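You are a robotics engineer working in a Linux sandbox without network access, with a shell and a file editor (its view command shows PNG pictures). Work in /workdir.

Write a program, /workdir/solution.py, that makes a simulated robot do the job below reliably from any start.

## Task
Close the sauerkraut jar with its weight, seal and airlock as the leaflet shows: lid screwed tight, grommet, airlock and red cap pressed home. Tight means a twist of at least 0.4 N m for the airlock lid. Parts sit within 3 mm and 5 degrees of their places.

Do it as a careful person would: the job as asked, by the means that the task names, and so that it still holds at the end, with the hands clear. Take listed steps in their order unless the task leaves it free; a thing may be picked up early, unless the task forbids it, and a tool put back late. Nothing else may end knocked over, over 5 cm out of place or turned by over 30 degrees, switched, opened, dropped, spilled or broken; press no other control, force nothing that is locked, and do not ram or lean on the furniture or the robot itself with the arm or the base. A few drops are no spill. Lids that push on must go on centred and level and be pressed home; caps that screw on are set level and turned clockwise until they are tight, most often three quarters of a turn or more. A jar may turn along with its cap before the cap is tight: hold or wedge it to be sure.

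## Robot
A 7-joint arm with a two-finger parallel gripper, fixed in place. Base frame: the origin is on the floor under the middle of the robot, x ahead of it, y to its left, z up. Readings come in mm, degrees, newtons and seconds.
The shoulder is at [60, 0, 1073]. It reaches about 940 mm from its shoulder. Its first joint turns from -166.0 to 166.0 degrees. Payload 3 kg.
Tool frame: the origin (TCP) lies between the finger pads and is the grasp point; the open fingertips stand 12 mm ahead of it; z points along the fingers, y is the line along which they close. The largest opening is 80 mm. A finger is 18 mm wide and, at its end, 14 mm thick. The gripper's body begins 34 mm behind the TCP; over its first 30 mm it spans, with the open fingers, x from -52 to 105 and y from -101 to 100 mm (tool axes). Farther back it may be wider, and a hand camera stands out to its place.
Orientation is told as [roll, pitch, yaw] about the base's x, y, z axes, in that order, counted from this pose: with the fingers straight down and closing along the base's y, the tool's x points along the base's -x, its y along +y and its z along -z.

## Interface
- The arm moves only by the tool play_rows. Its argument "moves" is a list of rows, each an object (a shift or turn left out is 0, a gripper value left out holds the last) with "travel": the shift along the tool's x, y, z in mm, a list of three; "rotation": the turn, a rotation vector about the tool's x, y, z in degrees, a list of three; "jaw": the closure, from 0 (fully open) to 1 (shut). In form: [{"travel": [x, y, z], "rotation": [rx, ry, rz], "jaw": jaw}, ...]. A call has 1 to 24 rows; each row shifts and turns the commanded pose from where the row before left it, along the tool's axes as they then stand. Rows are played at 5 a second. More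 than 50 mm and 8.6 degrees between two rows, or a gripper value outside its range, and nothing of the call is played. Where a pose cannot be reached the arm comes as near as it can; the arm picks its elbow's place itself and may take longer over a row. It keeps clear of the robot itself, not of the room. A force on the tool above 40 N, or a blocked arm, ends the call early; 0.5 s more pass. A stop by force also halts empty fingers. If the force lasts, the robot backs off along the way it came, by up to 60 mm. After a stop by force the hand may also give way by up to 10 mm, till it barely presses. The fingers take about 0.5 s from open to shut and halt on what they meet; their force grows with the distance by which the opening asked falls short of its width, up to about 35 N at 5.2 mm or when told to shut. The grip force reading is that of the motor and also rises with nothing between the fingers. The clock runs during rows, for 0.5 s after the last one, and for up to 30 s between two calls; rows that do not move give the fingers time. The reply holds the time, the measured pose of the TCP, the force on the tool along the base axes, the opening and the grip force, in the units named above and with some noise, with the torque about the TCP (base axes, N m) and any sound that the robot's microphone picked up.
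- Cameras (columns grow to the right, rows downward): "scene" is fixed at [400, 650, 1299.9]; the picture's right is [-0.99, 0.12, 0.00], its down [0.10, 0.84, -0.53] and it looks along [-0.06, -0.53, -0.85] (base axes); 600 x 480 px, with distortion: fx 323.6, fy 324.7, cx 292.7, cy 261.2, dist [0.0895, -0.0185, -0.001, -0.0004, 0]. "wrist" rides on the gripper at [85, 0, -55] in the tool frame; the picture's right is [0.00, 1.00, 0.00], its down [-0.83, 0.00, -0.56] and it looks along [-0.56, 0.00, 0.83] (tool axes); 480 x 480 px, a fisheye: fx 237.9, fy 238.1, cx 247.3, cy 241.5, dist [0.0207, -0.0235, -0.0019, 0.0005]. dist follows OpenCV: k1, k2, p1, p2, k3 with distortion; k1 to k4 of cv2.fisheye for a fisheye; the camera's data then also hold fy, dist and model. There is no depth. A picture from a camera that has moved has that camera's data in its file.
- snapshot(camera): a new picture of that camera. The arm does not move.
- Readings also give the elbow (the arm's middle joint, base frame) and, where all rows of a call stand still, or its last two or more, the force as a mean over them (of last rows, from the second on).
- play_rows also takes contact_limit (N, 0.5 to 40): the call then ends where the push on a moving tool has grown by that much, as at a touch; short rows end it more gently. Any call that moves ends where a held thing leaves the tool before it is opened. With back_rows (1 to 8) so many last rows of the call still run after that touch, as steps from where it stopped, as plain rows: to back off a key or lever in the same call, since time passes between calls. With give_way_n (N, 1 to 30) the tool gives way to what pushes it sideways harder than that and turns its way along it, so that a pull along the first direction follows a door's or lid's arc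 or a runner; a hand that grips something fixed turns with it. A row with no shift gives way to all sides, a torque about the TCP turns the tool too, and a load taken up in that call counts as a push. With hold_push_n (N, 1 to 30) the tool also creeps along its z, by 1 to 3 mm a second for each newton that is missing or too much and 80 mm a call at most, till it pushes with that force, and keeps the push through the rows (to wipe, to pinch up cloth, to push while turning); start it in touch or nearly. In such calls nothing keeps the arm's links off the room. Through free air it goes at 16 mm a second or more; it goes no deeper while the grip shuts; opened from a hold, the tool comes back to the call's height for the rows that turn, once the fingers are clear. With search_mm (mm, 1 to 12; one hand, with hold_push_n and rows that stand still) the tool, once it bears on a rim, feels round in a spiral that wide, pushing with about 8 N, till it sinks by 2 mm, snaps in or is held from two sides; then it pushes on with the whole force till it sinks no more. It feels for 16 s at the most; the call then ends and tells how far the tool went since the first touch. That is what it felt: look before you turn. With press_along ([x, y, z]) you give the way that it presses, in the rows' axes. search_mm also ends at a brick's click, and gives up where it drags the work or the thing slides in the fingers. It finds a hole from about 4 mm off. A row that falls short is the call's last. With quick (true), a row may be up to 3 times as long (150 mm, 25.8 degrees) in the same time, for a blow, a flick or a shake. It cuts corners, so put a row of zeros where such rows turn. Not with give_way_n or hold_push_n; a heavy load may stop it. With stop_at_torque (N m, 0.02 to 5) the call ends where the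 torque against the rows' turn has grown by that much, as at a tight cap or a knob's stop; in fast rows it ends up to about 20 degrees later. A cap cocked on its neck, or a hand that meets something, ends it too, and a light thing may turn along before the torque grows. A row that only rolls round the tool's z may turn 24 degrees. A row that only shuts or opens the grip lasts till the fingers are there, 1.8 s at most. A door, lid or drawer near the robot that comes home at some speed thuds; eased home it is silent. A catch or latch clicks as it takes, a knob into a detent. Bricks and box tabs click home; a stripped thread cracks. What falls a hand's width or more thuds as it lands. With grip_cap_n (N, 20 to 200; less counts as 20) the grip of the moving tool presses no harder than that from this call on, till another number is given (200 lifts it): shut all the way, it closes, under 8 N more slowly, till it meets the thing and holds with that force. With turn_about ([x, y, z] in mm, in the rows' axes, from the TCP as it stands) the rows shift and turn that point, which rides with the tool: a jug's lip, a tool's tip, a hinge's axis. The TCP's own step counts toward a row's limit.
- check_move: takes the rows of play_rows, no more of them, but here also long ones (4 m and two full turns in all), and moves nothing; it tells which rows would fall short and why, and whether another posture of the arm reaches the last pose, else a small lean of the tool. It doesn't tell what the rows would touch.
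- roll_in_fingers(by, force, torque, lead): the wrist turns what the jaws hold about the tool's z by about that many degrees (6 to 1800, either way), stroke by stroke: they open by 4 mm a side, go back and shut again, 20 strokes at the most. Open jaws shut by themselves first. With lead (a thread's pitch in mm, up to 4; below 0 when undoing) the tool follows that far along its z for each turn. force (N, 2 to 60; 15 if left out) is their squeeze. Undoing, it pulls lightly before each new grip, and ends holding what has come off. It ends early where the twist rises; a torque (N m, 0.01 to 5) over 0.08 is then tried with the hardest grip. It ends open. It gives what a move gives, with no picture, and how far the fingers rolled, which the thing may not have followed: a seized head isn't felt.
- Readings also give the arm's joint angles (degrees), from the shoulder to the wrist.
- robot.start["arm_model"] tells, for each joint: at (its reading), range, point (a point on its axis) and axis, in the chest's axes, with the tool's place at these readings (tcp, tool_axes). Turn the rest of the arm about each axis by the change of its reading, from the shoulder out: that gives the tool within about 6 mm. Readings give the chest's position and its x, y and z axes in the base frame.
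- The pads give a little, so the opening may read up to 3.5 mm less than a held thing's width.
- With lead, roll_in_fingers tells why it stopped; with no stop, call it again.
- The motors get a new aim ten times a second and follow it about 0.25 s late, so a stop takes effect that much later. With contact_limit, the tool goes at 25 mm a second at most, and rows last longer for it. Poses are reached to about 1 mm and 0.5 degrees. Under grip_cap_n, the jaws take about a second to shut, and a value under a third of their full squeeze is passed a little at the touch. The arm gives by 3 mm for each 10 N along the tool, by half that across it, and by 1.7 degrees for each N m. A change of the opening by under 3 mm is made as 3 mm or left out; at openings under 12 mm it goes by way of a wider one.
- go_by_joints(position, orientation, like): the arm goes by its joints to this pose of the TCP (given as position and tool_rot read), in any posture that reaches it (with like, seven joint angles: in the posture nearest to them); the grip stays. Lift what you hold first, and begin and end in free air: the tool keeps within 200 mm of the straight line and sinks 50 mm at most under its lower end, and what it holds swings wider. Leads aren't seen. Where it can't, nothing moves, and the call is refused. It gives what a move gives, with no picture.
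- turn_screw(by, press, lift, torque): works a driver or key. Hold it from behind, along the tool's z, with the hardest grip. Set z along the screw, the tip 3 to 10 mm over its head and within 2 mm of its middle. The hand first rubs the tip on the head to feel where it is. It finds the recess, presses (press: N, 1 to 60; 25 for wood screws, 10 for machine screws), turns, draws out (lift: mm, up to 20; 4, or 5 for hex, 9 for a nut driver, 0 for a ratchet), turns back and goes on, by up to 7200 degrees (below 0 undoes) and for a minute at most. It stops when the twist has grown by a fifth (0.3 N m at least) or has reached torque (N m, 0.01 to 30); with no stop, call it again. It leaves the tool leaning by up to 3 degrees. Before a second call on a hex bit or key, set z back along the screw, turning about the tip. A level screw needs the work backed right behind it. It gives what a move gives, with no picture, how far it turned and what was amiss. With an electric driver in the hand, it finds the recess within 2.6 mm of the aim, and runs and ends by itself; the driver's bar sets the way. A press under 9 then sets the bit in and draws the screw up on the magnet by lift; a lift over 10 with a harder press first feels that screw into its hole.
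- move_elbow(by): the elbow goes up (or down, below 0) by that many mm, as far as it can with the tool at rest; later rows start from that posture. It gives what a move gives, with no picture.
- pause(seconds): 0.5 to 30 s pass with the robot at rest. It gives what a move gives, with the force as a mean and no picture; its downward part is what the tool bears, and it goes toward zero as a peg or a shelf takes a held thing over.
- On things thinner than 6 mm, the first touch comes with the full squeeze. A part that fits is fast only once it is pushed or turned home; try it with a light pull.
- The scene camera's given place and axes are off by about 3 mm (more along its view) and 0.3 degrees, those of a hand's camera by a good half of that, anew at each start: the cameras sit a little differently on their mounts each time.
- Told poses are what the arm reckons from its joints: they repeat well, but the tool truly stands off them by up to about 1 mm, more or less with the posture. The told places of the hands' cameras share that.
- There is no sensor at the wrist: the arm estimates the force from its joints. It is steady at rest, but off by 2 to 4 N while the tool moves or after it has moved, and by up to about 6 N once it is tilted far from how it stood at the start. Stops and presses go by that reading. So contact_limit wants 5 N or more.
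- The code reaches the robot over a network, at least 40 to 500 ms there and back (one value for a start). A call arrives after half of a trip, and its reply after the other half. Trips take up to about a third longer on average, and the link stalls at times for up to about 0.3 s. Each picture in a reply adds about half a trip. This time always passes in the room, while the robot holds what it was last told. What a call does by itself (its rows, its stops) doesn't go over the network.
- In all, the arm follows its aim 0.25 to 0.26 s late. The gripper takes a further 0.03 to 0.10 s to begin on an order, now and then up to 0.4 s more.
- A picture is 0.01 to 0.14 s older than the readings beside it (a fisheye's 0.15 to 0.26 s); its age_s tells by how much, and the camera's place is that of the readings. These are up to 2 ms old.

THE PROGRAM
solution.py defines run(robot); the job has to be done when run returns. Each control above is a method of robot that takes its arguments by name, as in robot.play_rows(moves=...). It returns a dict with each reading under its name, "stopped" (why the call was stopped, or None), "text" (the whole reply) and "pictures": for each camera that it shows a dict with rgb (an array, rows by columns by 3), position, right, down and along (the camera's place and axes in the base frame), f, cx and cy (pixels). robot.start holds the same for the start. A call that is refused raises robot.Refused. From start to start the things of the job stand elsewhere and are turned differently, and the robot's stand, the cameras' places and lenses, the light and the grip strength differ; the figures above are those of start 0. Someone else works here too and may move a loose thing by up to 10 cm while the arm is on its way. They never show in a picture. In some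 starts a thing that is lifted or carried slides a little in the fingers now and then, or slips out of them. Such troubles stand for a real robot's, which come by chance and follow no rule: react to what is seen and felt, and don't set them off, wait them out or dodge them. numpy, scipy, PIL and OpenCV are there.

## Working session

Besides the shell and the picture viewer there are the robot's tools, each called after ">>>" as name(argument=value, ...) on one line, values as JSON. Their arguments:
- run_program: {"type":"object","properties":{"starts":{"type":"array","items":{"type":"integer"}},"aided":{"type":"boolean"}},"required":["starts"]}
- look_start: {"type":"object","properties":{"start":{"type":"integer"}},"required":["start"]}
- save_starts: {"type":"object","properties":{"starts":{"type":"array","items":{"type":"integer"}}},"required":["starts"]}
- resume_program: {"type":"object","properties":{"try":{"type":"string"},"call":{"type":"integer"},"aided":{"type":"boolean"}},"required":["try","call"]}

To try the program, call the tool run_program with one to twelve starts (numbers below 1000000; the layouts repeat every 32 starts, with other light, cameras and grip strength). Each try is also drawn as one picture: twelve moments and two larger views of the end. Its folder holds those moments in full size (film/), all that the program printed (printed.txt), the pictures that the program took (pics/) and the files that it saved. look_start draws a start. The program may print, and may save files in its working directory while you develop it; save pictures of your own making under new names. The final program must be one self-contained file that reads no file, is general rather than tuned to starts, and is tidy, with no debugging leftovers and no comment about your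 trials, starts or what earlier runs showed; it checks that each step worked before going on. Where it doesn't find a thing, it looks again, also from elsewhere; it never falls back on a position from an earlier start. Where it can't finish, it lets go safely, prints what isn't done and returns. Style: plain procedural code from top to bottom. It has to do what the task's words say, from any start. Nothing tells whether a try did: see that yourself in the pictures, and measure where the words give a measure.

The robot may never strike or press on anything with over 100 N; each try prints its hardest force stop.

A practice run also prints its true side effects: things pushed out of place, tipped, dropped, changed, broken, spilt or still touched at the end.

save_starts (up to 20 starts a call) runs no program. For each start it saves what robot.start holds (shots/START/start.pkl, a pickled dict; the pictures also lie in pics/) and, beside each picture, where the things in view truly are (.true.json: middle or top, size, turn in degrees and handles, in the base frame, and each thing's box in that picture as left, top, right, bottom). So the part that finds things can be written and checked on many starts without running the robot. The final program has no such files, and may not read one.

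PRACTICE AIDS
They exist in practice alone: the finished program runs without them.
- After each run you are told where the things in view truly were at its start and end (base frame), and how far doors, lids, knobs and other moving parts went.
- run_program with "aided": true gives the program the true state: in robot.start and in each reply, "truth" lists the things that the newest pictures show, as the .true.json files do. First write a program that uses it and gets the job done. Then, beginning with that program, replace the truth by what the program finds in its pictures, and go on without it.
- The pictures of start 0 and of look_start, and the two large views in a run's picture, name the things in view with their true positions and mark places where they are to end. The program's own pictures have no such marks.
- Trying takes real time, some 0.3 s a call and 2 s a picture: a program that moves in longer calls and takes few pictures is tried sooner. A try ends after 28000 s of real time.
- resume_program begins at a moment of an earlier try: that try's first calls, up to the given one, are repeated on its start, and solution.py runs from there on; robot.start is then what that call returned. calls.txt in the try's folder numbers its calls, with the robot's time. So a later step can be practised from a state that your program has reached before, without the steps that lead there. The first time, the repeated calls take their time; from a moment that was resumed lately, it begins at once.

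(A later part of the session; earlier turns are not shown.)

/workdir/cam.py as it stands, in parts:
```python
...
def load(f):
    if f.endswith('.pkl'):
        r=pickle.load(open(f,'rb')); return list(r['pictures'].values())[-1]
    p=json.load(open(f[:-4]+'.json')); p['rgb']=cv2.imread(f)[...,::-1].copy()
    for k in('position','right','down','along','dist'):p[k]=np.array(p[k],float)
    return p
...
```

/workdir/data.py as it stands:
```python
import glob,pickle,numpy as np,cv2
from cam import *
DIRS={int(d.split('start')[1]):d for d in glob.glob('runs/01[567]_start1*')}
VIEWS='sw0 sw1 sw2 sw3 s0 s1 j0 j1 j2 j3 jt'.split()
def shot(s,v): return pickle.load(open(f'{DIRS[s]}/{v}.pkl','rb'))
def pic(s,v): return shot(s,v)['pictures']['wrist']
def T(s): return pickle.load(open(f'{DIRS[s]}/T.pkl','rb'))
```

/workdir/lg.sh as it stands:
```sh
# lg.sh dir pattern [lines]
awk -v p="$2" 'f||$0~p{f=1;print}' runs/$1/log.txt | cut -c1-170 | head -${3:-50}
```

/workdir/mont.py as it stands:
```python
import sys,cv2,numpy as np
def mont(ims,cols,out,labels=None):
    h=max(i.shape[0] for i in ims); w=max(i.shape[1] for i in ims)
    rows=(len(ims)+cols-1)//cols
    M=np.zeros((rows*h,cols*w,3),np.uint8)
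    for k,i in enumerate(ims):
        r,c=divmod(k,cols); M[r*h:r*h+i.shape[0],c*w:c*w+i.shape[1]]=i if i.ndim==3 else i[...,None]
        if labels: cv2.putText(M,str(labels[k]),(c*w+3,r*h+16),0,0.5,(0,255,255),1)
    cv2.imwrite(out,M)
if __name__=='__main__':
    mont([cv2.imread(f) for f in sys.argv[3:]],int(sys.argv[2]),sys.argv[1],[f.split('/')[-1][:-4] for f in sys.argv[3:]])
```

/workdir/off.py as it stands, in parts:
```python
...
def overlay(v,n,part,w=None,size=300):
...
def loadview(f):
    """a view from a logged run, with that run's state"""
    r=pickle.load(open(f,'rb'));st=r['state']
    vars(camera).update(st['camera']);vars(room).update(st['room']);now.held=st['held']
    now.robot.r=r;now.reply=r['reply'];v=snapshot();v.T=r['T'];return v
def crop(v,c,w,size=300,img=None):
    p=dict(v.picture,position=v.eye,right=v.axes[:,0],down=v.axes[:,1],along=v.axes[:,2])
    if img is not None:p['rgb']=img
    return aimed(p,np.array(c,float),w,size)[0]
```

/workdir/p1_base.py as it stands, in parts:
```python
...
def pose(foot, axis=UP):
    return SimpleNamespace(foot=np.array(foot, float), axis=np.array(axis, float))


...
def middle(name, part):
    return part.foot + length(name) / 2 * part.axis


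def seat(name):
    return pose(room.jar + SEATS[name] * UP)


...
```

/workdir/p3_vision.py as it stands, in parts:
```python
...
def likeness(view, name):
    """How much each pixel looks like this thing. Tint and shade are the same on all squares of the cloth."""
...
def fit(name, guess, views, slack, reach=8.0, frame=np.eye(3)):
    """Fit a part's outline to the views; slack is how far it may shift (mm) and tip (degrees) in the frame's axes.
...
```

```bash
cd /workdir; cat p3_vision.py; cat off.py
```

```text
# ---------------------------------------------------------------- pictures

# How each thing looks, as (tone, value where the likeness is 0, value where it is 1).
BLUE = [("tint", 0.06, 0.22), ("red", 0.1, -0.2)]
COLOURS = {
    "cloth": [("red", 0.07, 0.11), ("red", 0.6, 0.5), ("tint", -0.08, -0.05), ("tint", 0.1, 0.07), ("shade", -1, -0.8)],
    "kraut": [("tint", -0.03, -0.12), ("red", 0.3, 0.2), ("red", -0.3, -0.2)],
    "wood": [("tint", -0.15, -0.25), ("red", 0.15, 0.25), ("red", 0.65, 0.55)],
    "jar": [("red", 0.3, -0.1)],
    "weight": [("red", -0.03, -0.18), ("tint", 0.06, 0.02), ("tint", -0.25, -0.15)],
    "seal": [("red", 0.35, 0.55), ("tint", -0.1, -0.35)],
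    "lid": BLUE,
    "grommet": [("shade", -0.5, -1.3), ("red", -0.35, -0.2), ("red", 0.7, 0.5)],
    "body": [("tint", 0.01, 0.06), ("tint", 0.2, 0.14), ("red", 0.2, 0.05)],
    "float": BLUE,
    "cap": [("red", 0.45, 0.85), ("tint", -0.2, 0)],
}
OUTLINES = {**SHAPES, "lid": SHAPES["lid"][1:], "jar": [(41, RIM - 1, RIM, 0)]}


def blur(image, width):
    return cv2.GaussianBlur(image.astype(np.float32), (0, 0), width)


def snapshot():
    act("pause", seconds=0.5)
    picture = now.robot.snapshot(camera="wrist")["pictures"]["wrist"]
    red, green, blue = np.moveaxis(np.log(blur(picture["rgb"], 0.7) + 6), -1, 0)
    view = SimpleNamespace(picture=picture, tool=tool_pose(), opening=now.reply["opening"], stack_top=stack_top(),
                           red=red - green, blue=blue - green, light=red, likeness={})
    aim(view)
    return view


def aim(view):
    """Set a view's place and axes from the tool's pose and the camera's mount."""
    told = np.array([view.picture[key] for key in ("right", "down", "along")]).T
    view.eye = view.tool[0] + view.tool[1] @ camera.mount + told @ camera.error[:3]
    view.axes = told @ Rotation.from_rotvec(camera.error[3:], degrees=True).as_matrix()


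def pixels(view, points):
    picture = view.picture
    x, y, z = np.moveaxis(((points - view.eye) @ view.axes).astype(np.float32), -1, 0)
    aside = np.hypot(x, y) + 1e-6
    angle = np.minimum(np.arctan2(aside, z), 1.5)
    scale = angle * np.polyval([*picture["dist"][::-1], 1], angle ** 2) / aside
    return np.dstack([picture["cx"] + picture["f"] * scale * x, picture["cy"] + picture["fy"] * scale * y])


def sample(view, image, points):
    """An image's values where these rows of points show in the fisheye picture."""
    return cv2.remap(image, pixels(view, points).astype(np.float32), None, cv2.INTER_LINEAR)


def in_sight(view, points):
    """Whether points are in the picture and hidden neither by the hand nor by the jar."""
    place, axes = view.tool
    eye, ray = (view.eye - place) @ axes, unit(points - view.eye)
    right, down, along = np.moveaxis(ray @ view.axes, -1, 0)
    x, y, z = np.moveaxis(ray @ axes, -1, 0)
    seen = (along > 0.5) & (abs(right) < 0.82) & (abs(down) < 0.82) & (z > -0.41 * x)
    for face in (-10, 0, 10):
        far = (face - eye[0]) / np.minimum(x, -1e-3)
        ahead, out = eye[2] + far * z, abs(eye[1] + far * y) - view.opening / 2
        seen &= (ahead > 14) | (out < -2) | (out > 25 - 0.55 * ahead)
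    if room.jar is not None:
        seen &= (points[..., 2] > TABLE + 100) | ~behind_jar(view.eye, points, view.stack_top)
    return seen


def behind_jar(eye, points, top):
    return hits(eye - room.jar, points - room.jar, [(54, 45, 150, 0), (48, 150, RIM + 8, 0), (26, RIM, top + 3, 0)])


def balance(views):
    """Find the colour of the cloth's cream squares, against which all tones are measured."""
    window, samples = np.ones((21, 21), np.uint8), []
    for view in views:
        low, high = cv2.erode(view.red, window), cv2.dilate(view.red, window)
        chequered = cv2.erode(np.uint8((high - low > 0.2) & (high - low < 0.65) & (view.light > 4)), window)
        cream = (chequered > 0) & (view.red < low + 0.2 * (high - low))
        samples.append(np.column_stack([view.red[cream], view.blue[cream], view.light[cream]]))
    camera.cream = np.median(np.vstack(samples), axis=0)


def likeness(view, name):
    """How much each pixel looks like this thing. Tint and shade are the same on all squares of the cloth."""
    if name not in view.likeness:
        red = view.red - camera.cream[0]
        tint, shade = view.blue - camera.cream[1] + 0.1 * red, view.light + 0.42 * red
        cloth = (abs(red - 0.3) < 0.15) & (abs(tint) < 0.05) & (view.light > 4)
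        shade = shade - (np.median(shade[cloth]) if cloth.sum() > 2000 else camera.cream[2])
        tones = {"red": red, "tint": tint, "shade": shade}
        ramps = [np.clip((tones[tone] - none) / (full - none), 0, 1) for tone, none, full in COLOURS[name]]
        view.likeness[name] = np.prod(ramps, axis=0).astype(np.float32)
    return view.likeness[name]


def calibrate(views):
    """Find the error of the camera's mount that makes the cloth's pattern agree between these views."""
    points = map_points(0)[::2, ::2]
    points = points[np.linalg.norm(points - room.jar, axis=-1) < 450][None]
    patterns, valid = [], []
    for view in views:
        red = np.clip(view.red - camera.cream[0], 0, 0.4)
        detail = blur(red, 1.2) - blur(red, 12)
        patterns.append(detail / np.sqrt(blur(detail ** 2, 12) + 1e-4))
        cloth = cv2.erode(cv2.dilate(likeness(view, "cloth"), np.ones((21, 21))), np.ones((31, 31)))
        steep = unit(points - view.eye)[..., 2] < -0.55
        valid.append(steep & in_sight(view, points) & (sample(view, cloth, points) > 0.5))
    valid, spread = np.array(valid), np.array([1.5, 1.5, 2, 0.15, 0.15, 0.15])

    def misfit(scaled):
        camera.error = scaled * spread
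        for view in views:
            aim(view)
        values = np.array([sample(view, pattern, points) for view, pattern in zip(views, patterns)])
        return (values - (values * valid).sum(axis=0) / np.maximum(valid.sum(axis=0), 1))[valid]

    scaled = np.zeros(6)
    for _ in range(8):
        slopes = np.array([(misfit(scaled + step) - misfit(scaled - step)) / 0.6 for step in 0.3 * np.eye(6)])
        errors = misfit(scaled)
        weighted = slopes / (0.8 + 20 * errors ** 2)
        scaled -= np.linalg.solve(weighted @ slopes.T + np.eye(6), weighted @ errors + scaled)
    misfit(scaled)


# ---------------------------------------------------------------- fitting outlines

def hits(eye, points, tubes):
    """Whether the lines from the eye through points meet any of these upright tubes."""
    ray = points - eye
    slope = ray[..., :2] / np.where(abs(ray[..., 2:]) < 1e-6, 1e-6, ray[..., 2:])
    closest = eye[2] - slope @ eye[:2] / ((slope ** 2).sum(axis=-1) + 1e-12)
    hit = np.zeros(points.shape[:-1], bool)
    for outer, low, high, inner in tubes:
        near, bottom, top = (np.linalg.norm(eye[:2] + slope * (height - eye[2]), axis=-1)
                             for height in (np.clip(closest, low, high)[..., None], low, high))
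        hit |= (near < outer) & (np.maximum(bottom, top) >= inner)
    return hit


def outline(name, part, eye):
    """Points on a part's outline as seen from the eye, and the outward directions there."""
    axes, tubes = least_turn(UP, part.axis), OUTLINES[name]
    eye = (eye - part.foot) @ axes
    points, tangents = [], []
    for outer, low, high, inner in tubes:
        for radius in {outer, inner} - {0}:
            around = np.linspace(0, 2 * np.pi, int(24 + radius), endpoint=False)
            ring = np.column_stack([np.cos(around), np.sin(around), 0 * around])
            points += [radius * ring + low * UP, radius * ring + high * UP]
            tangents += [ring[:, [1, 0, 2]] * [-1, 1, 0]] * 2
        heights = np.arange(low + 1, high, 3.0)[:, None] * UP
        for side in (-1, 1):
            around = np.arctan2(eye[1], eye[0]) + side * np.arccos(outer / max(outer, np.hypot(*eye[:2])))
            points.append(heights + [outer * np.cos(around), outer * np.sin(around), 0])
            tangents.append(0 * heights + UP)
    points = np.vstack(points)
    outward = unit(np.cross(points - eye, np.vstack(tangents)))
    points, outward = np.vstack([points, points]), np.vstack([outward, -outward])
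    keep = hits(eye, points - 0.3 * outward, tubes) & ~hits(eye, points + 0.3 * outward, tubes)
    return part.foot + points[keep] @ axes.T, outward[keep] @ axes.T


def edges(name, part, view, reach):
    """Where the picture has the part's edge, measured outward from its expected outline, and how plainly."""
    points, outward = outline(name, part, view.eye)
    pixel = np.linalg.norm(points.mean(axis=0) - view.eye) / view.picture["f"]
    offsets = np.linspace(-1, 1, 29) * (reach + 3.5 * pixel)
    lines = points[:, None] + offsets[:, None] * outward[:, None]
    profile = sample(view, likeness(view, name), lines)
    fall = cv2.GaussianBlur(np.float32(-np.gradient(profile, axis=1)), (0, 0), pixel / np.diff(offsets)[0], sigmaY=0.01)
    best = np.argmax(fall * np.exp(-0.5 * (offsets / offsets[-1]) ** 2), axis=1)
    fall = np.maximum(fall, 0) * (abs(offsets - offsets[best, None]) < 2.5 * pixel + np.diff(offsets)[0])
    strength = fall.sum(axis=1)
    found = fall @ offsets / (strength + 1e-6)
    seen = in_sight(view, points) & in_sight(view, points + (found[:, None] + 2 * pixel) * outward)
    return SimpleNamespace(points=points[seen], outward=outward[seen], found=found[seen], strength=strength[seen],
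                           inside=profile[seen, 0], pixel=pixel + 0 * found[seen], share=seen / len(seen))


def fit(name, guess, views, slack, reach=8.0, frame=np.eye(3)):
    """Fit a part's outline to the views; slack is how far it may shift (mm) and tip (degrees) in the frame's axes.

    The result's score is the share of the visible outline that agrees with the pictures,
    and its fill the share that has the part's colour on its inner side.
    """
    pivot = (OUTLINES[name][0][1] + OUTLINES[name][-1][2]) / 2
    spread = np.array([*slack[:3], *np.radians(slack[3:]), 0.3])
    part, change = guess, np.zeros(7)
    for span in reach * np.array([1, 0.7, 0.4, 0.2, 0.1, 0]):
        found = [edges(name, part, view, span) for view in views]
        points, outward, offset, strength, inside, pixel, share = (
            np.concatenate([getattr(edge, key) for edge in found])
            for key in ("points", "outward", "found", "strength", "inside", "pixel", "share"))
        lever = np.cross(points - part.foot - pivot * part.axis, outward)
        slopes = np.column_stack([outward @ frame, lever @ frame, np.ones(len(points))]) * spread
        step = np.zeros(7)
        for _ in range(4):
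            weight = strength ** 2 / (pixel ** 2 + ((offset - slopes @ step) / (0.7 + span / 3)) ** 2) / 2
            step = np.linalg.solve(slopes.T * weight @ slopes + np.eye(7), slopes.T * weight @ offset - change * ([1] * 6 + [0]))
        change[:6] += step[:6]
        axis = Rotation.from_rotvec(frame @ (change * spread)[3:6]).apply(guess.axis)
        part = pose(guess.foot + frame @ (change * spread)[:3] + pivot * (guess.axis - axis), axis)
    blurred = 0.5 * pixel + (0.9 if name in ("weight", "body") else 0.3)
    agree = np.minimum(strength / 0.7, 1) * np.exp(-0.5 * ((offset - slopes @ step) / blurred) ** 2)
    part.fill = np.minimum(2 * inside, 1).sum() / max(len(inside), 1)
    part.score = agree.sum() / max(len(agree), 15) * min(1, share.sum() / 0.3)
    part.swell = step[6] * spread[6]
    return part


# ---------------------------------------------------------------- finding things

def map_points(height):
    along = (np.arange(MAP_SIZE, dtype=np.float32) + 0.5) * MAP_CELL
    x, y = np.meshgrid(along + MAP_CORNER[0], along + MAP_CORNER[1])
    return np.dstack([x, y, 0 * x + TABLE + height])


def disc(radius):
    return cv2.getStructuringElement(cv2.MORPH_ELLIPSE, (2 * round(radius / MAP_CELL) + 1,) * 2)


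def largest(mask):
    _, labels, stats, _ = cv2.connectedComponentsWithStats(np.uint8(mask))
    return labels == 1 + np.argmax(np.append(stats[1:, cv2.CC_STAT_AREA], 0))


def bare_cloth(views):
    """The cells of the map in which any of the views shows the cloth."""
    points, bare = map_points(0), np.zeros((MAP_SIZE, MAP_SIZE), bool)
    for view in views:
        steep = unit(points - view.eye)[..., 2] < -0.45
        cloth = steep & in_sight(view, points) & (sample(view, likeness(view, "cloth"), points) > 0.5)
        cloth = cv2.morphologyEx(np.uint8(cloth), cv2.MORPH_OPEN, np.ones((3, 3)))
        bare |= largest(cv2.morphologyEx(cloth, cv2.MORPH_CLOSE, disc(12)))
    return bare


def from_above(views, names, height):
    """Maps of the likeness to each of these things, averaged over the views that show the cell."""
    points = map_points(height)
    totals, weights = np.zeros((len(names), MAP_SIZE, MAP_SIZE)), 0.02
    for view in views:
        weight = in_sight(view, points) * (400 / np.linalg.norm(points - view.eye, axis=-1)) ** 3
        where = pixels(view, points).astype(np.float32)
        totals += [weight * cv2.remap(likeness(view, name), where, None, cv2.INTER_LINEAR) for name in names]
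        weights = weights + weight
    return totals / weights


def peaks(heat, radius, count):
    """The places on the table where a map has its strongest patches of about this radius."""
    heat = blur(heat, 0.7 * radius / MAP_CELL) - blur(heat, 2 * radius / MAP_CELL)
    tops = (heat == cv2.dilate(heat, disc(radius))) & (heat > 0.02)
    return map_points(0)[tops][np.argsort(-heat[tops])[:count]]


def hull(mask):
    corners = cv2.convexHull(cv2.findNonZero(np.uint8(mask)))
    return cv2.fillConvexPoly(np.zeros(mask.shape, np.uint8), corners, 1)


def find_jar(views):
    """The jar is a tall yellowish column in the largest hole of the cloth, or None."""
    bare = bare_cloth(views)
    if bare.sum() < 5000:
        return None
    column = from_above(views, ["kraut"], 20)[0] * from_above(views, ["kraut"], SEATS["weight"])[0]
    spots = peaks(column * ~bare * cv2.erode(hull(bare), disc(80)), 45, 1)
    return spots[0] if len(spots) else None


def map_room(views):
    """Map what stands on the cloth besides the jar and the parts: tall things, and low wooden ones."""
    bare = bare_cloth(views)
    inside = cv2.erode(hull(bare), disc(40)) > 0
    around = map_points(0) - room.jar
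    timber, plate = from_above(views, ["wood"], 24)[0], from_above(views, ["kraut"], 8)[0]
    near = np.linalg.norm(around, axis=-1) < 130
    cover = [(plate[near] - 0.5)[(abs(around[near] @ turn(UP, yaw)) < (70, 83, 1)).all(axis=1)].sum()
             for yaw in range(180)]
    room.jar_yaw = float(np.argmax(cover))
    holder = (abs(around @ turn(UP, room.jar_yaw)) < (80, 93, 1)).all(axis=-1)
    wide = cv2.morphologyEx(np.uint8(~bare & ~holder), cv2.MORPH_OPEN, disc(60))
    tall = cv2.morphologyEx(cv2.dilate(wide, disc(26)) * ~bare * inside, cv2.MORPH_OPEN, disc(12)) > 0
    low = cv2.morphologyEx(np.uint8((timber > 0.6) & ~holder & inside), cv2.MORPH_OPEN, np.ones((4, 4))) > 0
    room.cloth = inside & ~tall & (abs(around @ turn(UP, room.jar_yaw)) > 60).any(axis=-1)
    room.maps = [(MAP_CELL * (cv2.distanceTransform(np.uint8(~mask), cv2.DIST_L2, 5) - 0.8).clip(0, 100), height)
                 for mask, height in ((tall, 270), (low, 26))]


def resting_poses(name, spot):
    """The ways in which a part can rest with its bulk over a spot."""
    axes = [UP, -UP] if name in ("seal", "grommet") else [-UP] if name == "body" else [UP]
    bulk = np.mean(max(OUTLINES[name])[1:3])
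    if name in ("grommet", "body", "float"):
        rising = 0.6 if name == "grommet" else 0
        axes += [unit(heading(yaw) + rising * UP) for yaw in range(0, 180 if name == "float" else 360, 45)]
    poses = [pose(spot - bulk * axis, axis) for axis in axes]
    for part in poses:
        part.foot[2] += spot[2] - lowest(name, part)
    return poses


def lowest(name, part):
    aside = np.hypot(*part.axis[:2])
    return part.foot[2] + min(height * part.axis[2] - radius * aside
                              for radius, *heights, _ in SHAPES[name] for height in heights)


def identify(name, spot, views):
    """The pose near a spot that explains the views best; a plain upright one is preferred."""
    views = [view for view in views if in_sight(view, spot + 15 * UP)]
    views = sorted(views, key=lambda view: np.linalg.norm(view.eye - spot))[:4]
    if not views:
        return None
    guesses = resting_poses(name, spot)
    fits = [fit(name, guess, views, (8, 8, 1, 0, 0, 25), 10) for guess in guesses]
    fits = sorted(fits, key=lambda part: -part.score * part.fill)[:3]
    fits = [fit(name, part, views, (4, 4, 0.3, 0, 0, 10), 5) for part in fits]
    for part in fits:
        part.score = part.score * part.fill + 0.03 * (part.axis[2] > 0.99)
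    best = max(fits, key=lambda part: part.score)
    loose = fit(name, best, views, (4, 4, 4, 8, 8, 8), 4)
    loose.score *= loose.fill
    return loose if loose.score > best.score + 0.1 else best


def find_parts(names, views):
    """The poses of those of the named parts that the views show."""
    found = {}
    for name, heat in zip(names, from_above(views, names, 16)):
        radius = max(tube[0] for tube in OUTLINES[name])
        for spot in peaks(heat * room.cloth, radius, 4):
            part = identify(name, spot, views)
            if part is not None and (name not in found or part.score > found[name].score):
                found[name] = part
            if name in found and found[name].score > 0.7:
                break
    return found
# offline harness
from data import *
import time
exec(open('p1_base.py').read()+open('p2_plan.py').read()+open('p3_vision.py').read())
np.set_printoptions(precision=2,suppress=True,linewidth=200)
class Fake:
    def snapshot(self,camera): return self.r
    def pause(self,seconds): return now.reply
now.robot=Fake();camera.mount=np.array([85,0,-55.5])
def getview(f):
    r=pickle.load(open(f,'rb'));now.robot.r=r;now.reply=r['reply'];return snapshot()
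def views_of(s,names=VIEWS):
    camera.error=np.zeros(6);room.jar=None;room.parts={};room.maps=[]
    V=[getview(f'{DIRS[s]}/{v}.pkl') for v in names];balance(V);return V
def P(foot,axis=UP):return SimpleNamespace(foot=np.array(foot,float),axis=np.array(axis,float))
def truepart(t,n):
    c=np.array(t[n]['centre'])
    if n=='body':
        a=-heading(t[n]['yaw']);return P(c-42*a,a)
    return P([c[0],c[1],740 if n=='jar' else t[n]['foot_top_z'][0]])
def overlay(v,n,part,w=None,size=300):
    c=part.foot+part.axis*(OUTLINES[n][0][1]+OUTLINES[n][-1][2])/2
    p=dict(v.picture,position=v.eye,right=v.axes[:,0],down=v.axes[:,1],along=v.axes[:,2])
    w=w or {'grommet':50,'cap':70,'float':80}.get(n,120)
    im,to=aimed(p,c,w,size);e=edges(n,part,v,0)
    for q,f,s_ in zip(to(e.points),to(e.points+e.found[:,None]*e.outward),e.strength):
        cv2.circle(im,tuple((q*16).astype(int)),10,(0,255,0),-1,cv2.LINE_AA,4)
        if s_>.3:cv2.circle(im,tuple((f*16).astype(int)),10,(255,0,255),-1,cv2.LINE_AA,4)
    return im
from mont import mont
def setup(s,names=VIEWS):
    t,_=T(s);V=views_of(s,names);room.jar=truepart(t,'jar').foot;camera.error=pickle.load(open('tmp/cal.pkl','rb'))[s]
    for v in V:aim(v)
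    return t,V
def loadview(f):
    """a view from a logged run, with that run's state"""
    r=pickle.load(open(f,'rb'));st=r['state']
    vars(camera).update(st['camera']);vars(room).update(st['room']);now.held=st['held']
    now.robot.r=r;now.reply=r['reply'];v=snapshot();v.T=r['T'];return v
def crop(v,c,w,size=300,img=None):
    p=dict(v.picture,position=v.eye,right=v.axes[:,0],down=v.axes[:,1],along=v.axes[:,2])
    if img is not None:p['rgb']=img
    return aimed(p,np.array(c,float),w,size)[0]
```

```bash
cd /workdir; ls runs | tail; sh lg.sh 026_start122 ">> assemble body" 110
```

```text
021_start116
021_start122
022_start116
023_start116
024_start116
025_start116
026_start103
026_start107
026_start109
026_start122
[285 423s] >> assemble body
[287 425s]  plan 0.7s n=215 cost 15 gap 127 slant 0 joints False [ -6.  37. -14.  97.  12.  47. -145.]
[293 434s]  plan 0.8s n=176 cost 26 gap 129 slant 0 joints False [ 8. 41. -30. 97. 25. 50. -3.]
[297 442s]  found v47 body 0.85 [ 703. -207. 757.] err [-0.6 -0.6 0.4] tilt 90.0/90
[297 442s] >> pick body
[299 446s]  plan 0.4s n=88 cost 43 gap 27 slant 15 joints False [ -9.  49. -13.  94.  39.  42. -111.]
[304 453s]  fit pick body v48 score 0.68 moved [-1.2 1.3 -0. ] 0.9deg err [-1.2 0.4 0.4] tilt 90.0/90
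[306 458s]  shut 33.2 28.4
[308 459s]  fit see_held body v49 score 0.66 moved [ 1.6 3.1 -7.1] 3.7deg err [ 1.1 2.5 -4. ] tilt 86.3/90
[311 462s]  fit see_held body v50 score 0.60 moved [ 0.5 0.9 -0.4] 0.3deg err [0.3 1. 0.6] tilt 89.7/90
[311 462s]  held body slide [ 1.4 0.1 -4.5] 3.4deg 33.2 err [-1.3 -2.1 5. ] tilt 93.4/90
[311 462s] >> put_on body
[313 465s]  plan 0.3s n=25 cost 5 gap 23 slant 79 joints False [ 41. 33. -19. 102. -49. 101. -42.]
[317 471s]  fit see_held body v51 score 0.81 moved [ 0.1 0.4 -0.6] 0.0deg err [-0.1 0.2 0.1] tilt 3.4/3
[317 471s]  held body slide [ 1.6 -0.1 -5.2] 3.7deg 33.2 err [0.9 4.7 3.3] tilt 0.3/3
[321 475s]  . [ 593.8  45.9 1005.7] F [4.1 2.1 2.5] Tz -0.32 33.2 [ -1 -5 992] 4  STOP row 6: the force on the tool changed by as much as was aske
[322 492s]  . [ 598.7  43.3 1004. ] F [1.2 4.8 7. ] Tz -0.34 32.9 [ 3 -7 992] 2 {'hold_push_n': 8, 'search_mm': 5} 
[323 494s]  . [ 599.4  41.9 1003.9] F [4.2 2.5 1.3] Tz -0.29 32.8 [ 4 -8 992] 2  STOP row 3: the force on the tool changed by as much as was aske
[323 494s] PRINT Trouble with the body: the body did not go in
[323 494s] >> back_off body
[323 494s] >> put_down body
[324 495s]  plan 0.4s n=38 cost 53 gap 35 slant 15 joints False [ 64.  23. -45. 155.  57.  33. -188.]
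[327 504s]  . [376.4 65.1 759.2] F [ 0.3 -0.2 0.4] Tz -0.08 32.6 [-229  20 760] 93  STOP row 10: the force on the tool changed by as much as was ask
[327 504s] >> let_go body foot [-265.  39.4  26.8] err [ 1.2 -0.  4. ] tilt 93.9/93 true [-229  20 760]
[332 512s]  plan 0.8s n=137 cost 23 gap 72 slant 15 joints False [ 20. -4. -5. 157. -6. 42. -10.]
[338 522s]  plan 0.6s n=140 cost 32 gap 60 slant 15 joints False [ 63.  -7. -49. 157. -13.  43. -184.]
[342 531s]  found v53 body 0.82 [369. 70. 757.] err [0.5 0.1 0.1] tilt 90.0/90
[342 531s] >> pick body
[344 535s]  plan 0.4s n=68 cost 46 gap 27 slant 15 joints False [ 53.  22. -35. 154.  53.  29. -186.]
[349 542s]  fit pick body v54 score 0.82 moved [-0.9 0.3 0. ] 0.1deg err [-0.5 0.3 0.1] tilt 90.0/90
[351 546s]  shut 32.6 28.2
[353 547s]  fit see_held body v55 score 0.61 moved [ -1.4  0.7 -13.3] 9.1deg err [-1.4 1. -6.6] tilt 80.9/90
[356 550s]  fit see_held body v56 score 0.61 moved [ -1.7  0.9 -13.1] 8.5deg err [-1.7 0.5 -6.5] tilt 81.5/90
[356 550s]  held body slide [0. 0. 0.] 0.0deg 32.6 err [ 0.5 -0.5 0.4] tilt 90.0/90
[356 550s] >> put_on body
[358 553s]  plan 0.3s n=60 cost 4 gap 30 slant 75 joints False [ 30. 16. -4. 125. -74. 83. -39.]
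[362 559s]  fit see_held body v57 score 0.89 moved [-0.3 0.8 -0.1] 0.3deg err [-0.6 0.5 0.5] tilt 0.4/0
[362 559s]  held body slide [-0.2 -0.2 -7.9] 9.4deg 32.6 err [-2.7 7.  2.6] tilt 9.5/0
[366 564s]  . [ 596.6  43.7 1004. ] F [3.4 1. 1.3] Tz -0.29 32.6 [ 3 -9 991] 9  STOP row 8: the force on the tool changed by as much as was aske
[367 567s]  . [596.5 43.2 994.8] F [3.5 0.3 3.7] Tz -0.28 32.6 [ 3 -10 982] 11 {'hold_push_n': 8, 'search_mm': 5} STOP row 8: it sank and bears again, or is held from two
[368 568s]  . [596.4 43.1 994.8] F [3. 0. 3.3] Tz -0.24 32.6 [ 3 -10 982] 11  STOP row 3: the force on the tool changed by as much as was aske
[368 568s] >> let_go body foot [ 0.5 -2.4 200.5] err [-3.  8.1 0.5] tilt 1.3/11 true [ 3 -10 982]
[371 571s]  . [ 596.3  43.1 1100.3] F [2.8 0.9 0.4] Tz -0.4 47.6 [143 39 758] 89 HEARD thud 
[372 572s]  plan 0.6s n=71 cost 15 gap 110 slant 0 joints False [ 18. -2. -12. 119. -1. 63. -54.]
[377 578s]  plan 0.7s n=225 cost 26 gap 163 slant 0 joints False [ 14. -2. -9. 119. -0. 63. 66.]
[381 585s]  fit see_on_jar body v59 score 0.15 moved [-2. -0.1 4.6] 4.1deg err [-162.1 -67.  221.5] tilt 4.1/90
[381 585s]  fit see_on_jar body v59 score 0.20 moved [-5.9 0.4 1.7] 3.9deg err [-165.2 -67.4 222.9] tilt 7.9/90
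[382 586s]  plan 0.2s n=33 cost 4 gap 180 slant 0 joints False [ -21.  29. -18.  76.  9.  77. -155.]
[386 593s]  plan 0.1s n=33 cost 1 gap 130 slant 0 joints False [ -3.  28.  -8.  76.  4.  77. -152.]
[390 597s]  plan 0.1s n=33 cost 1 gap 124 slant 0 joints False [ 17.  28.  3.  76.  -1.  77. -149.]
[394 602s]  plan 0.1s n=36 cost 1 gap 129 slant 0 joints False [ 33.  28.  16.  76.  -8.  77. -146.]
[398 606s]  found v63 body 0.76 [758. 118. 757.] err [0.4 1.2 0.4] tilt 90.0/90
[399 608s]  plan 0.8s n=160 cost 32 gap 28 slant 15 joints True [ 18. 28. -6. 107. -14. 35. 54.]
[405 619s]  plan 0.6s n=204 cost 48 gap 39 slant 15 joints False [  5.  22.  10. 108. -21.  42. -121.]
[409 627s]  found v65 body 0.87 [758. 118. 756.] err [ 0.4 0.6 -0.9] tilt 90.0/90
[409 627s] >> pick body
[411 631s]  plan 0.1s n=6 cost 69 gap 8 slant 47 joints False [ 18. 51. -0. 93. -73. 46. -71.]
[416 637s]  fit pick body v66 score 0.85 moved [-1.1 0.2 -0. ] 0.0deg err [-0.7 0.8 -0.9] tilt 90.0/90
[418 641s]  shut 33.1 28.2
[420 642s]  fit see_held body v67 score 0.82 moved [-0.2 -0.8 -2.9] 1.0deg err [-1.1 -0.9 -2.4] tilt 89.0/90
[423 645s]  fit see_held body v68 score 0.85 moved [ 0.2 -0.9 -2.2] 1.0deg err [-0.7 -1. -2. ] tilt 89.0/90
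[423 645s]  held body slide [0. 0. 0.] 0.0deg 33.1 err [-0.8 -0.1 -0.2] tilt 90.0/90
[423 645s] >> put_on body
[425 648s]  plan 0.4s n=41 cost 2 gap 62 slant 45 joints False [ -13.  17.  5. 111.  37.  81. -135.]
[429 654s]  fit see_held body v69 score 0.61 moved [-0.5 1.4 -0.5] 0.0deg err [-1.3 1.3 -0.3] tilt 0.2/1
[429 654s]  held body slide [0. 0. 0.] 0.0deg 33.1 err [-0.7 -0.  0.3] tilt 0.3/1
[433 659s]  . [ 598.5  40.9 1007.7] F [ 1.8 -0.3 2.2] Tz 0.01 33.1 [ 0 -1 990] 0  STOP row 8: the force on the tool changed by as much as was aske
[434 663s]  . [598.4 40.1 993. ] F [2.9 0.3 3.5] Tz 0.08 33.1 [ 0 -1 975] 1 {'hold_push_n': 8, 'search_mm': 5} STOP row 8: it sank and bears again, or is held from two si
[435 664s]  . [598.4 40.1 993.1] F [2. 0.2 3.5] Tz 0.04 33.1 [ 0 -1 975] 1  STOP row 3: the force on the tool changed by as much as was aske
[435 664s] >> let_go body foot [ -0.6 -0.3 194.2] err [-0.2 -0.1 1.2] tilt 0.9/1 true [ 0 -1 975]
[439 668s]  plan 0.9s n=207 cost 15 gap 144 slant 0 joints False [ -6.  -2.  11. 119.  1.  63. -115.]
[444 673s]  plan 0.8s n=230 cost 24 gap 163 slant 0 joints False [ -9. -2. 14. 119.  1. 63. 35.]
[448 680s]  fit see_on_jar body v71 score 0.85 moved [0.1 0.1 1.9] 0.3deg err [-0.  0.  0.9] tilt 0.3/0
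[448 680s]  fit see_on_jar body v71 score 0.84 moved [ 0. -0. 0.] 0.0deg err [-0. -0. 1.] tilt 0.3/0
[448 680s]  fit see_on_jar body v71 score 0.84 moved [0. 0.3 1.9] 0.0deg err [-0.1 0.1 0.9] tilt 0.0/0
[448 680s] >> press_home body
[449 681s]  plan 0.2s n=41 cost 0 gap 110 slant 0 joints False [ -8.  1. 13. 124. -0. 55. 35.]
[454 688s]  . [ 595.2  49.7 1029.4] F [-0.1 0.3 1. ] Tz -0.13 18.1 [ 0  0 975] 0  STOP row 8: the force on the tool changed by as much as was aske
[455 690s]  . [ 595.6  49.7 1029.1] F [ 0.3 -0.2 12.2] Tz -0.15 18.1 [ 0  0 975] 0 {'hold_push_n': 12} 
[456 692s]  . [ 595.1  49.4 1028.1] F [ 0.8 0.4 18.3] Tz -0.11 18.1 [ 0  0 974] 0 {'hold_push_n': 18} HEARD snap 
[457 694s]  . [ 594.2  49.5 1029. ] F [ 0.1 -1.  1.5] Tz -0.16 18.1 [ 0  0 974] 0 {'hold_push_n': 2} 
[460 698s]  plan 0.8s n=245 cost 14 gap 95 slant 0 joints False [ -7. -2. 12. 119.  1. 63. 35.]
[465 702s]  plan 0.6s n=240 cost 24 gap 95 slant 0 joints False [ -3.  -2.  8. 119.  0.  63. -145.]
[469 710s]  fit see_on_jar body v73 score 0.84 moved [-0.1 -0.4 1. ] 0.2deg err [-0.2 -0.2 1. ] tilt 0.2/0
[469 710s]  fit see_on_jar body v73 score 0.85 moved [ 0. -0. 0.] 0.0deg err [-0.2 -0.2 1. ] tilt 0.2/0
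[469 710s]  fit see_on_jar body v73 score 0.85 moved [-0.2 -0.2 1.1] 0.0deg err [-0.2 -0.2 1.1] tilt 0.0/0
[469 710s] >> assemble float
[471 712s]  plan 0.9s n=214 cost 15 gap 48 slant 0 joints False [ 9. 29. 11. 109. -8. 43. -95.]
[477 720s]  plan 0.6s n=196 cost 26 gap 40 slant 15 joints False [ 19. 25.  3. 119. -27. 30. 75.]
[481 728s]  found v75 float 0.87 [657. 210. 766.] err [-0.6 -0.3 1.2] tilt 0.0/0
[481 728s] >> pick float
[483 732s]  plan 0.6s n=202 cost 2 gap 35 slant 0 joints False [ 16. 38.  3. 107. -4. 35. 82.]
[488 738s]  fit pick float v76 score 0.96 moved [ 0.3 0.6 -0.1] 0.0deg err [-0.3 0.3 1.1] tilt 0.0/0
[490 742s]  shut 21.0 27.6
[492 742s]  fit see_held float v77 score 0.90 moved [ 0.6 -1. -1.4] 1.7deg err [-0.4 -0.7 -0.2] tilt 1.7/0
[495 746s]  fit see_held float v78 score 0.94 moved [ 0.4 -0.6 -1.8] 0.8deg err [ 0.4 -0.7 -0. ] tilt 0.8/0
[495 746s]  held float slide [0. 0. 0.] 0.0deg 21.0 err [ 0.1 -0.5 1.3] tilt 0.3/0
[495 746s] >> put_on float
[497 749s]  plan 0.3s n=81 cost 2 gap 31 slant 0 joints False [ 9.  1. -3. 124. -0. 55. 65.]
[501 752s]  fit see_held float v79 score 0.76 moved [ 0.3 -0.5 -1.3] 1.0deg err [ 0.2 -0. -0.4] tilt 0.9/0
[501 752s]  held float slide [0. 0. 0.] 0.0deg 21.0 err [0.2 0. 1.1] tilt 0.1/0
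[506 762s]  . [ 595.1  49.1 1028.3] F [1.1 1.8 1.5] Tz 0.03 21.0 [ 0 -1 999] 0  STOP row 4: the force on the tool changed by as much as was aske
[506 762s] >> let_go float foot [ 0.1 -0.5 235.1] err [-0.  0.3 1.1] tilt 0.1/0 true [ 0 -1 999]
[510 766s]  plan 0.5s n=233 cost 14 gap 106 slant 0 joints False [ 8. -3. -3. 119. -0. 64. 65.]
[515 770s]  plan 0.6s n=248 cost 24 gap 106 slant 0 joints False [ 12.  -3.  -7. 118.  -0.  64. -114.]
[519 778s]  fit see_on_jar float v81 score 0.39 moved [8.7 3.2 1.2] 11.4deg err [4.1 1.9 0.8] tilt 11.4/0
[519 778s]  fit see_on_jar float v81 score 0.37 moved [0.2 0.3 0.3] 0.5deg err [4.1 2. 1. ] tilt 11.8/0
[519 778s] >> pick float
[520 779s]  plan 0.6s n=232 cost 9 gap 16 slant 12 joints False [ 7. -2. -2. 134.  7. 37. -26.]
[525 786s]  fit pick float v82 score 0.29 moved [-1.4 -0. -0. ] 0.0deg err [2.7 2. 0.9] tilt 11.8/0
```

```bash
cd /workdir; sh lg.sh 026_start103 ">> assemble body" 40; echo; sh lg.sh 026_start107 ">> assemble float" 40
```

```text
[333 525s] >> assemble body
[335 527s]  plan 0.7s n=193 cost 24 gap 25 slant 0 joints False [12. 40. 8. 83. -6. 57. 21.]
[341 536s]  plan 0.8s n=179 cost 39 gap 33 slant 30 joints False [-15. 40. 25. 94. 19. 48. -98.]
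[345 543s]  found v53 body 0.75 [746. 224. 757.] err [-0.4 0.8 0.1] tilt 90.0/90
[345 543s] >> pick body
[347 547s]  plan 0.0s n=0
[347 547s]  plan 0.0s n=0
[347 547s] PRINT Trouble with the body: there is no clear way
[347 547s] >> back_off body
[348 548s]  plan 0.6s n=169 cost 25 gap 25 slant 0 joints False [12. 40. 7. 83. -6. 57. 21.]
[354 558s]  plan 0.8s n=182 cost 39 gap 33 slant 30 joints False [-14. 40. 25. 94. 19. 48. -98.]
[358 565s]  found v55 body 0.74 [745. 224. 757.] err [-0.6 1.  0.1] tilt 90.0/90
[358 565s] >> pick body
[360 569s]  plan 0.0s n=0
[360 569s]  plan 0.0s n=0
[360 569s] PRINT Trouble with the body: there is no clear way
[360 569s] >> back_off body
[361 570s]  plan 0.5s n=169 cost 25 gap 25 slant 0 joints False [13. 40. 7. 83. -5. 57. 21.]
[367 579s]  plan 0.5s n=192 cost 39 gap 33 slant 30 joints False [-14. 40. 24. 94. 20. 48. -98.]
[371 586s]  found v57 body 0.74 [746. 224. 757.] err [-0.4 0.7 0.2] tilt 90.0/90
[371 586s] >> pick body
[373 590s]  plan 0.0s n=0
[373 590s]  plan 0.0s n=0
[373 590s] PRINT Trouble with the body: there is no clear way
[373 590s] >> back_off body
[374 591s]  plan 0.8s n=169 cost 25 gap 25 slant 0 joints False [13. 40. 7. 83. -5. 57. 21.]
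[380 601s]  plan 0.9s n=192 cost 39 gap 33 slant 30 joints False [-14. 40. 24. 94. 20. 48. -98.]
[384 608s]  found v59 body 0.76 [746. 224. 757.] err [-0.2 1.1 -0. ] tilt 90.0/90
[384 608s] >> pick body
[386 612s]  plan 0.0s n=0
[386 612s]  plan 0.0s n=0
[386 612s] PRINT Trouble with the body: there is no clear way
[386 612s] >> back_off body
[387 613s]  plan 0.6s n=167 cost 25 gap 25 slant 0 joints False [13. 40. 6. 83. -5. 57. 21.]
[393 623s]  plan 0.8s n=194 cost 39 gap 33 slant 30 joints False [-14. 40. 24. 94. 20. 48. -99.]
[397 630s]  found v61 body 0.75 [746. 224. 757.] err [-0.3 0.7 0. ] tilt 90.0/90
[397 630s] >> pick body
[399 634s]  plan 0.0s n=0
[399 634s]  plan 0.0s n=0
[399 634s] PRINT Trouble with the body: there is no clear way

[393 611s] >> assemble float
[395 613s]  plan 0.8s n=185 cost 16 gap 80 slant 0 joints False [ 33. 54. 14. 66. -13. 62. -72.]
[401 624s]  plan 0.7s n=121 cost 25 gap 70 slant 0 joints False [44. 53. -3. 66. 3. 61. 71.]
[405 632s]  found v59 float 0.89 [631. 510. 766.] err [ 0.5 -0.  0.9] tilt 0.0/0
[405 632s] >> pick float
[407 636s]  plan 0.6s n=227 cost 1 gap 60 slant 0 joints False [44. 61. -3. 64. 4. 55. 70.]
[412 642s]  fit pick float v60 score 0.93 moved [ 0.4 0.2 -0.1] 0.0deg err [0.8 0.2 0.8] tilt 0.0/0
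[414 646s]  shut 21.1 32.9
[416 647s]  fit see_held float v61 score 0.91 moved [ 0.8 -0.5 -1. ] 0.7deg err [ 0.9 -0.5 -0.1] tilt 0.7/0
[419 650s]  fit see_held float v62 score 0.74 moved [ 0.9 -0.5 -1. ] 1.4deg err [ 0.8 -0.9 -0.4] tilt 1.4/0
[419 650s]  held float slide [0. 0. 0.] 0.0deg 21.1 err [ 0.5 -0.6 0.5] tilt 0.1/0
[419 650s] >> put_on float
[421 653s]  plan 0.4s n=80 cost 3 gap 30 slant 0 joints False [ 37. 13. -8. 108.  2. 59. 58.]
[425 658s]  fit see_held float v63 score 0.92 moved [ 0.1 -0. -0.8] 0.6deg err [-0.1 -0.2 -0.6] tilt 0.6/0
[425 658s]  held float slide [0. 0. 0.] 0.0deg 21.1 err [-0.4 -0.2 0.1] tilt 0.0/0
[430 668s]  . [ 594.7 300.1 1029.6] F [-0.8 1.6 1.3] Tz 0.28 21.1 [  0  0 1001] 0  STOP row 5: the force on the tool changed by as much as was aske
[430 668s] >> let_go float foot [ 0.4  0.4 236.7] err [ 0.3 -0.2 0.7] tilt 0.1/0 true [  0  0 1001]
[434 672s]  plan 0.8s n=228 cost 14 gap 106 slant 0 joints False [ 39. 11. -10. 102.  2. 68. 58.]
[439 677s]  plan 0.6s n=217 cost 24 gap 106 slant 0 joints False [ 29. 10. -0. 102.  0. 68. -91.]
[443 684s]  fit see_on_jar float v65 score 0.35 moved [-6.5 -6.8 2.6] 14.0deg err [-3.5 -5.  1.8] tilt 14.0/0
[443 684s]  fit see_on_jar float v65 score 0.35 moved [-0.3 -0.5 0.3] 0.8deg err [-3.6 -5.2 2. ] tilt 14.8/0
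[443 684s] >> pick float
[444 685s]  plan 0.9s n=226 cost 7 gap 21 slant 15 joints False [ 34. 23. -4. 93. -3. 78. -17.]
[449 693s]  fit pick float v66 score 0.34 moved [0. 0.6 0. ] 0.0deg err [-3.6 -4.6 2. ] tilt 14.8/0
[451 697s]  . [ 597.5 301.1 1012.3] F [-0.6 0.8 1.5] Tz 0.03 32.8 [ 2  1 983] 0 HEARD pop 
[451 697s]  shut 32.8 32.8
[451 697s] PRINT Trouble with the float: the fingers missed the float
[451 697s] >> back_off float
[455 701s]  plan 0.9s n=250 cost 14 gap 106 slant 0 joints False [ 33. 10. -4. 102.  1. 68. -1.]
[460 706s]  plan 0.9s n=208 cost 24 gap 106 slant 0 joints False [ 23.  10.  7. 102.  -1.  68. -150.]
[464 714s]  fit see_on_jar float v68 score 0.33 moved [ 7. -10.1  3.6] 17.1deg err [ 2.5 -6.1 1.5] tilt 17.1/0
[464 714s]  fit see_on_jar float v68 score 0.33 moved [ 1.4 -0.4 0.7] 2.1deg err [ 3.1 -6.3 2. ] tilt 18.6/0
[464 714s] >> pick float
[465 715s]  plan 0.7s n=182 cost 11 gap 15 slant 19 joints False [ 30. 15.  5. 108. -23. 60. -75.]
[470 721s]  fit pick float v69 score 0.33 moved [0.2 1.2 0. ] 0.1deg err [ 3.3 -5.1 2. ] tilt 18.6/0
[472 725s]  shut 33.5 32.9
[472 725s] PRINT Trouble with the float: the fingers missed the float
[472 725s] >> back_off float
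[476 730s]  plan 0.8s n=233 cost 14 gap 106 slant 0 joints False [ 28. 10.  1. 102. -0. 68. -91.]
[481 735s]  plan 0.9s n=223 cost 24 gap 106 slant 0 joints False [ 37. 11. -8. 102.  2. 68. 58.]
```

```bash
cd /workdir; cat > t30.py <<'E'
from off import *
import sys
d='runs/026_start122'
ims=[]
for k in (49,50,51,55,56,57,67,69):
    v=loadview(f'{d}/v{k:03}.pkl');st=pickle.load(open(f'{d}/v{k:03}.pkl','rb'))['state']
    held=st['now']['gripped'][0] if k in(50,51,56,57,69) else st['held']
    place,axes=v.tool
    g=pose(place+axes@held.foot,axes@held.axis)
    s=fit('body',g,[v],(3,0,3,0,4,0),9,axes)
    ims.append(overlay(v,'body',s,130,330))
    if k in (49,55,57,69): ims.append(crop(v,middle('body',g),130,330,np.uint8(np.dstack([likeness(v,'body')]*3)*255)))
rows=[np.hstack(ims[i:i+4]) for i in range(0,12,4)]
cv2.imwrite('tmp/a.png',np.vstack(rows))
E
python t30.py
```

```text
(no output)
```

View /workdir/tmp/a.png

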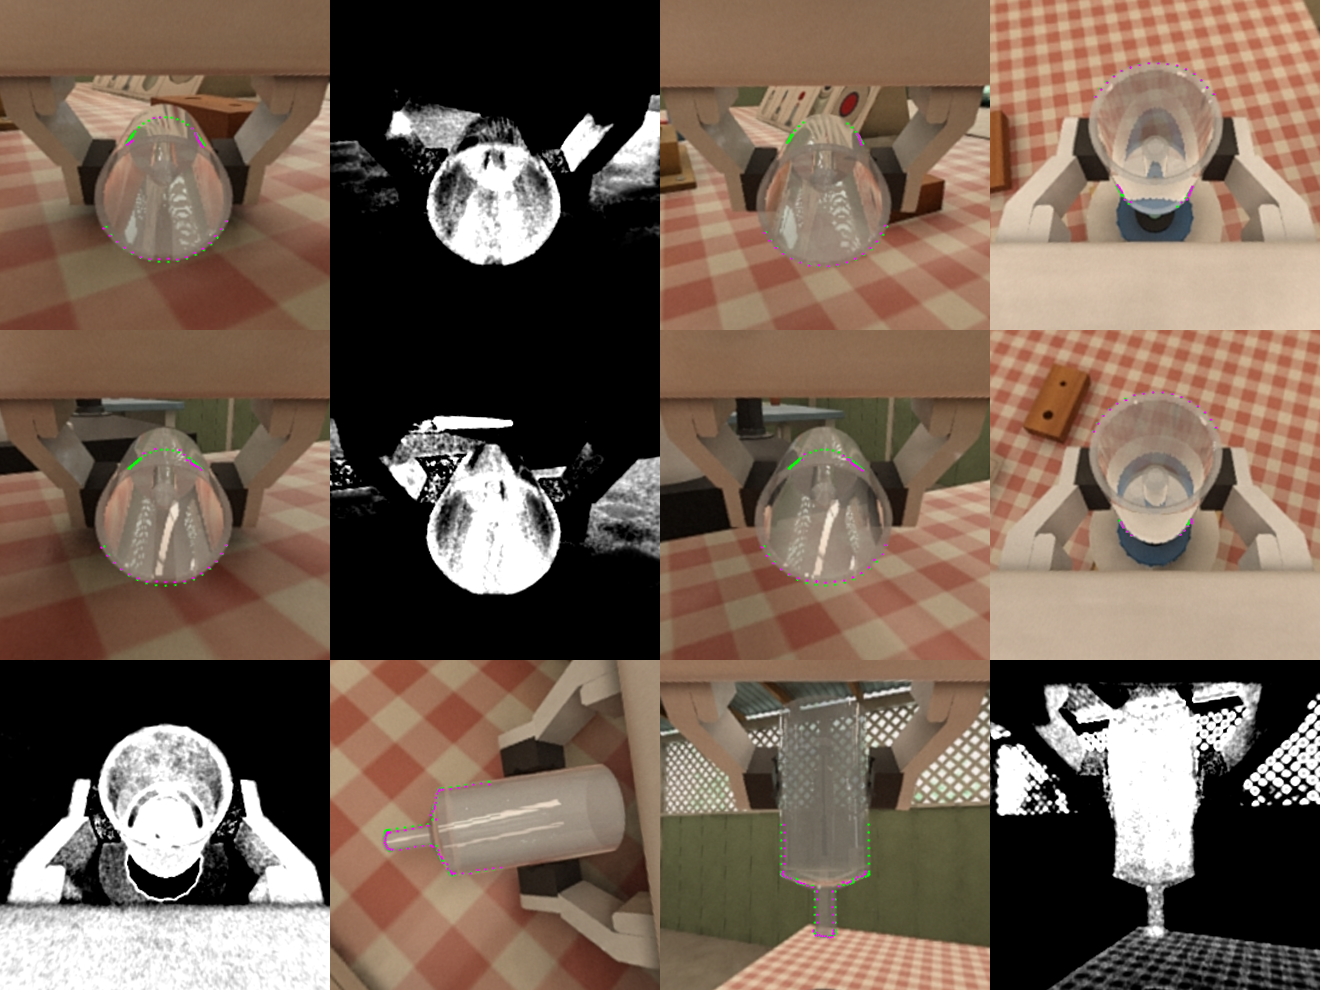

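```bash
cd /workdir; cat > t31.py <<'E'
from off import *
import sys
ims=[]
for d,ks in (('runs/026_start122',(72,73,80,81)),('runs/026_start107',(56,57,64,65))):
  a=[];b=[]
  for k in ks:
    v=loadview(f'{d}/v{k:03}.pkl')
    g=seat('float')
    a.append(overlay(v,'float',g,110,300))
    b.append(crop(v,middle('float',g),110,300,np.uint8(np.dstack([likeness(v,'float')]*3)*255)))
  ims+=[np.hstack(a),np.hstack(b)]
cv2.imwrite('tmp/a.png',np.vstack(ims))
E
python t31.py; ls runs/026_start103 | head -80 | tr '\n' ' '
```

```text
calls.txt film film.png log.txt pics printed.txt s045.pkl s056.pkl s068.pkl s082.pkl s096.pkl s121.pkl s133.pkl s147.pkl s170.pkl s182.pkl s196.pkl s219.pkl s224.pkl s230.pkl s236.pkl s261.pkl s273.pkl s287.pkl s310.pkl s333.pkl s345.pkl s347.pkl s358.pkl s360.pkl s371.pkl s373.pkl s384.pkl s386.pkl s397.pkl s399.pkl s410.pkl s412.pkl s423.pkl s425.pkl s436.pkl s438.pkl solution.py v001.pkl v002.pkl v003.pkl v004.pkl v005.pkl v006.pkl v007.pkl v008.pkl v009.pkl v010.pkl v011.pkl v012.pkl v013.pkl v014.pkl v015.pkl v016.pkl v017.pkl v018.pkl v019.pkl v020.pkl v021.pkl v022.pkl v023.pkl v024.pkl v025.pkl v026.pkl v027.pkl v028.pkl v029.pkl v030.pkl v031.pkl v032.pkl v033.pkl v034.pkl v035.pkl v036.pkl v037.pkl 
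```

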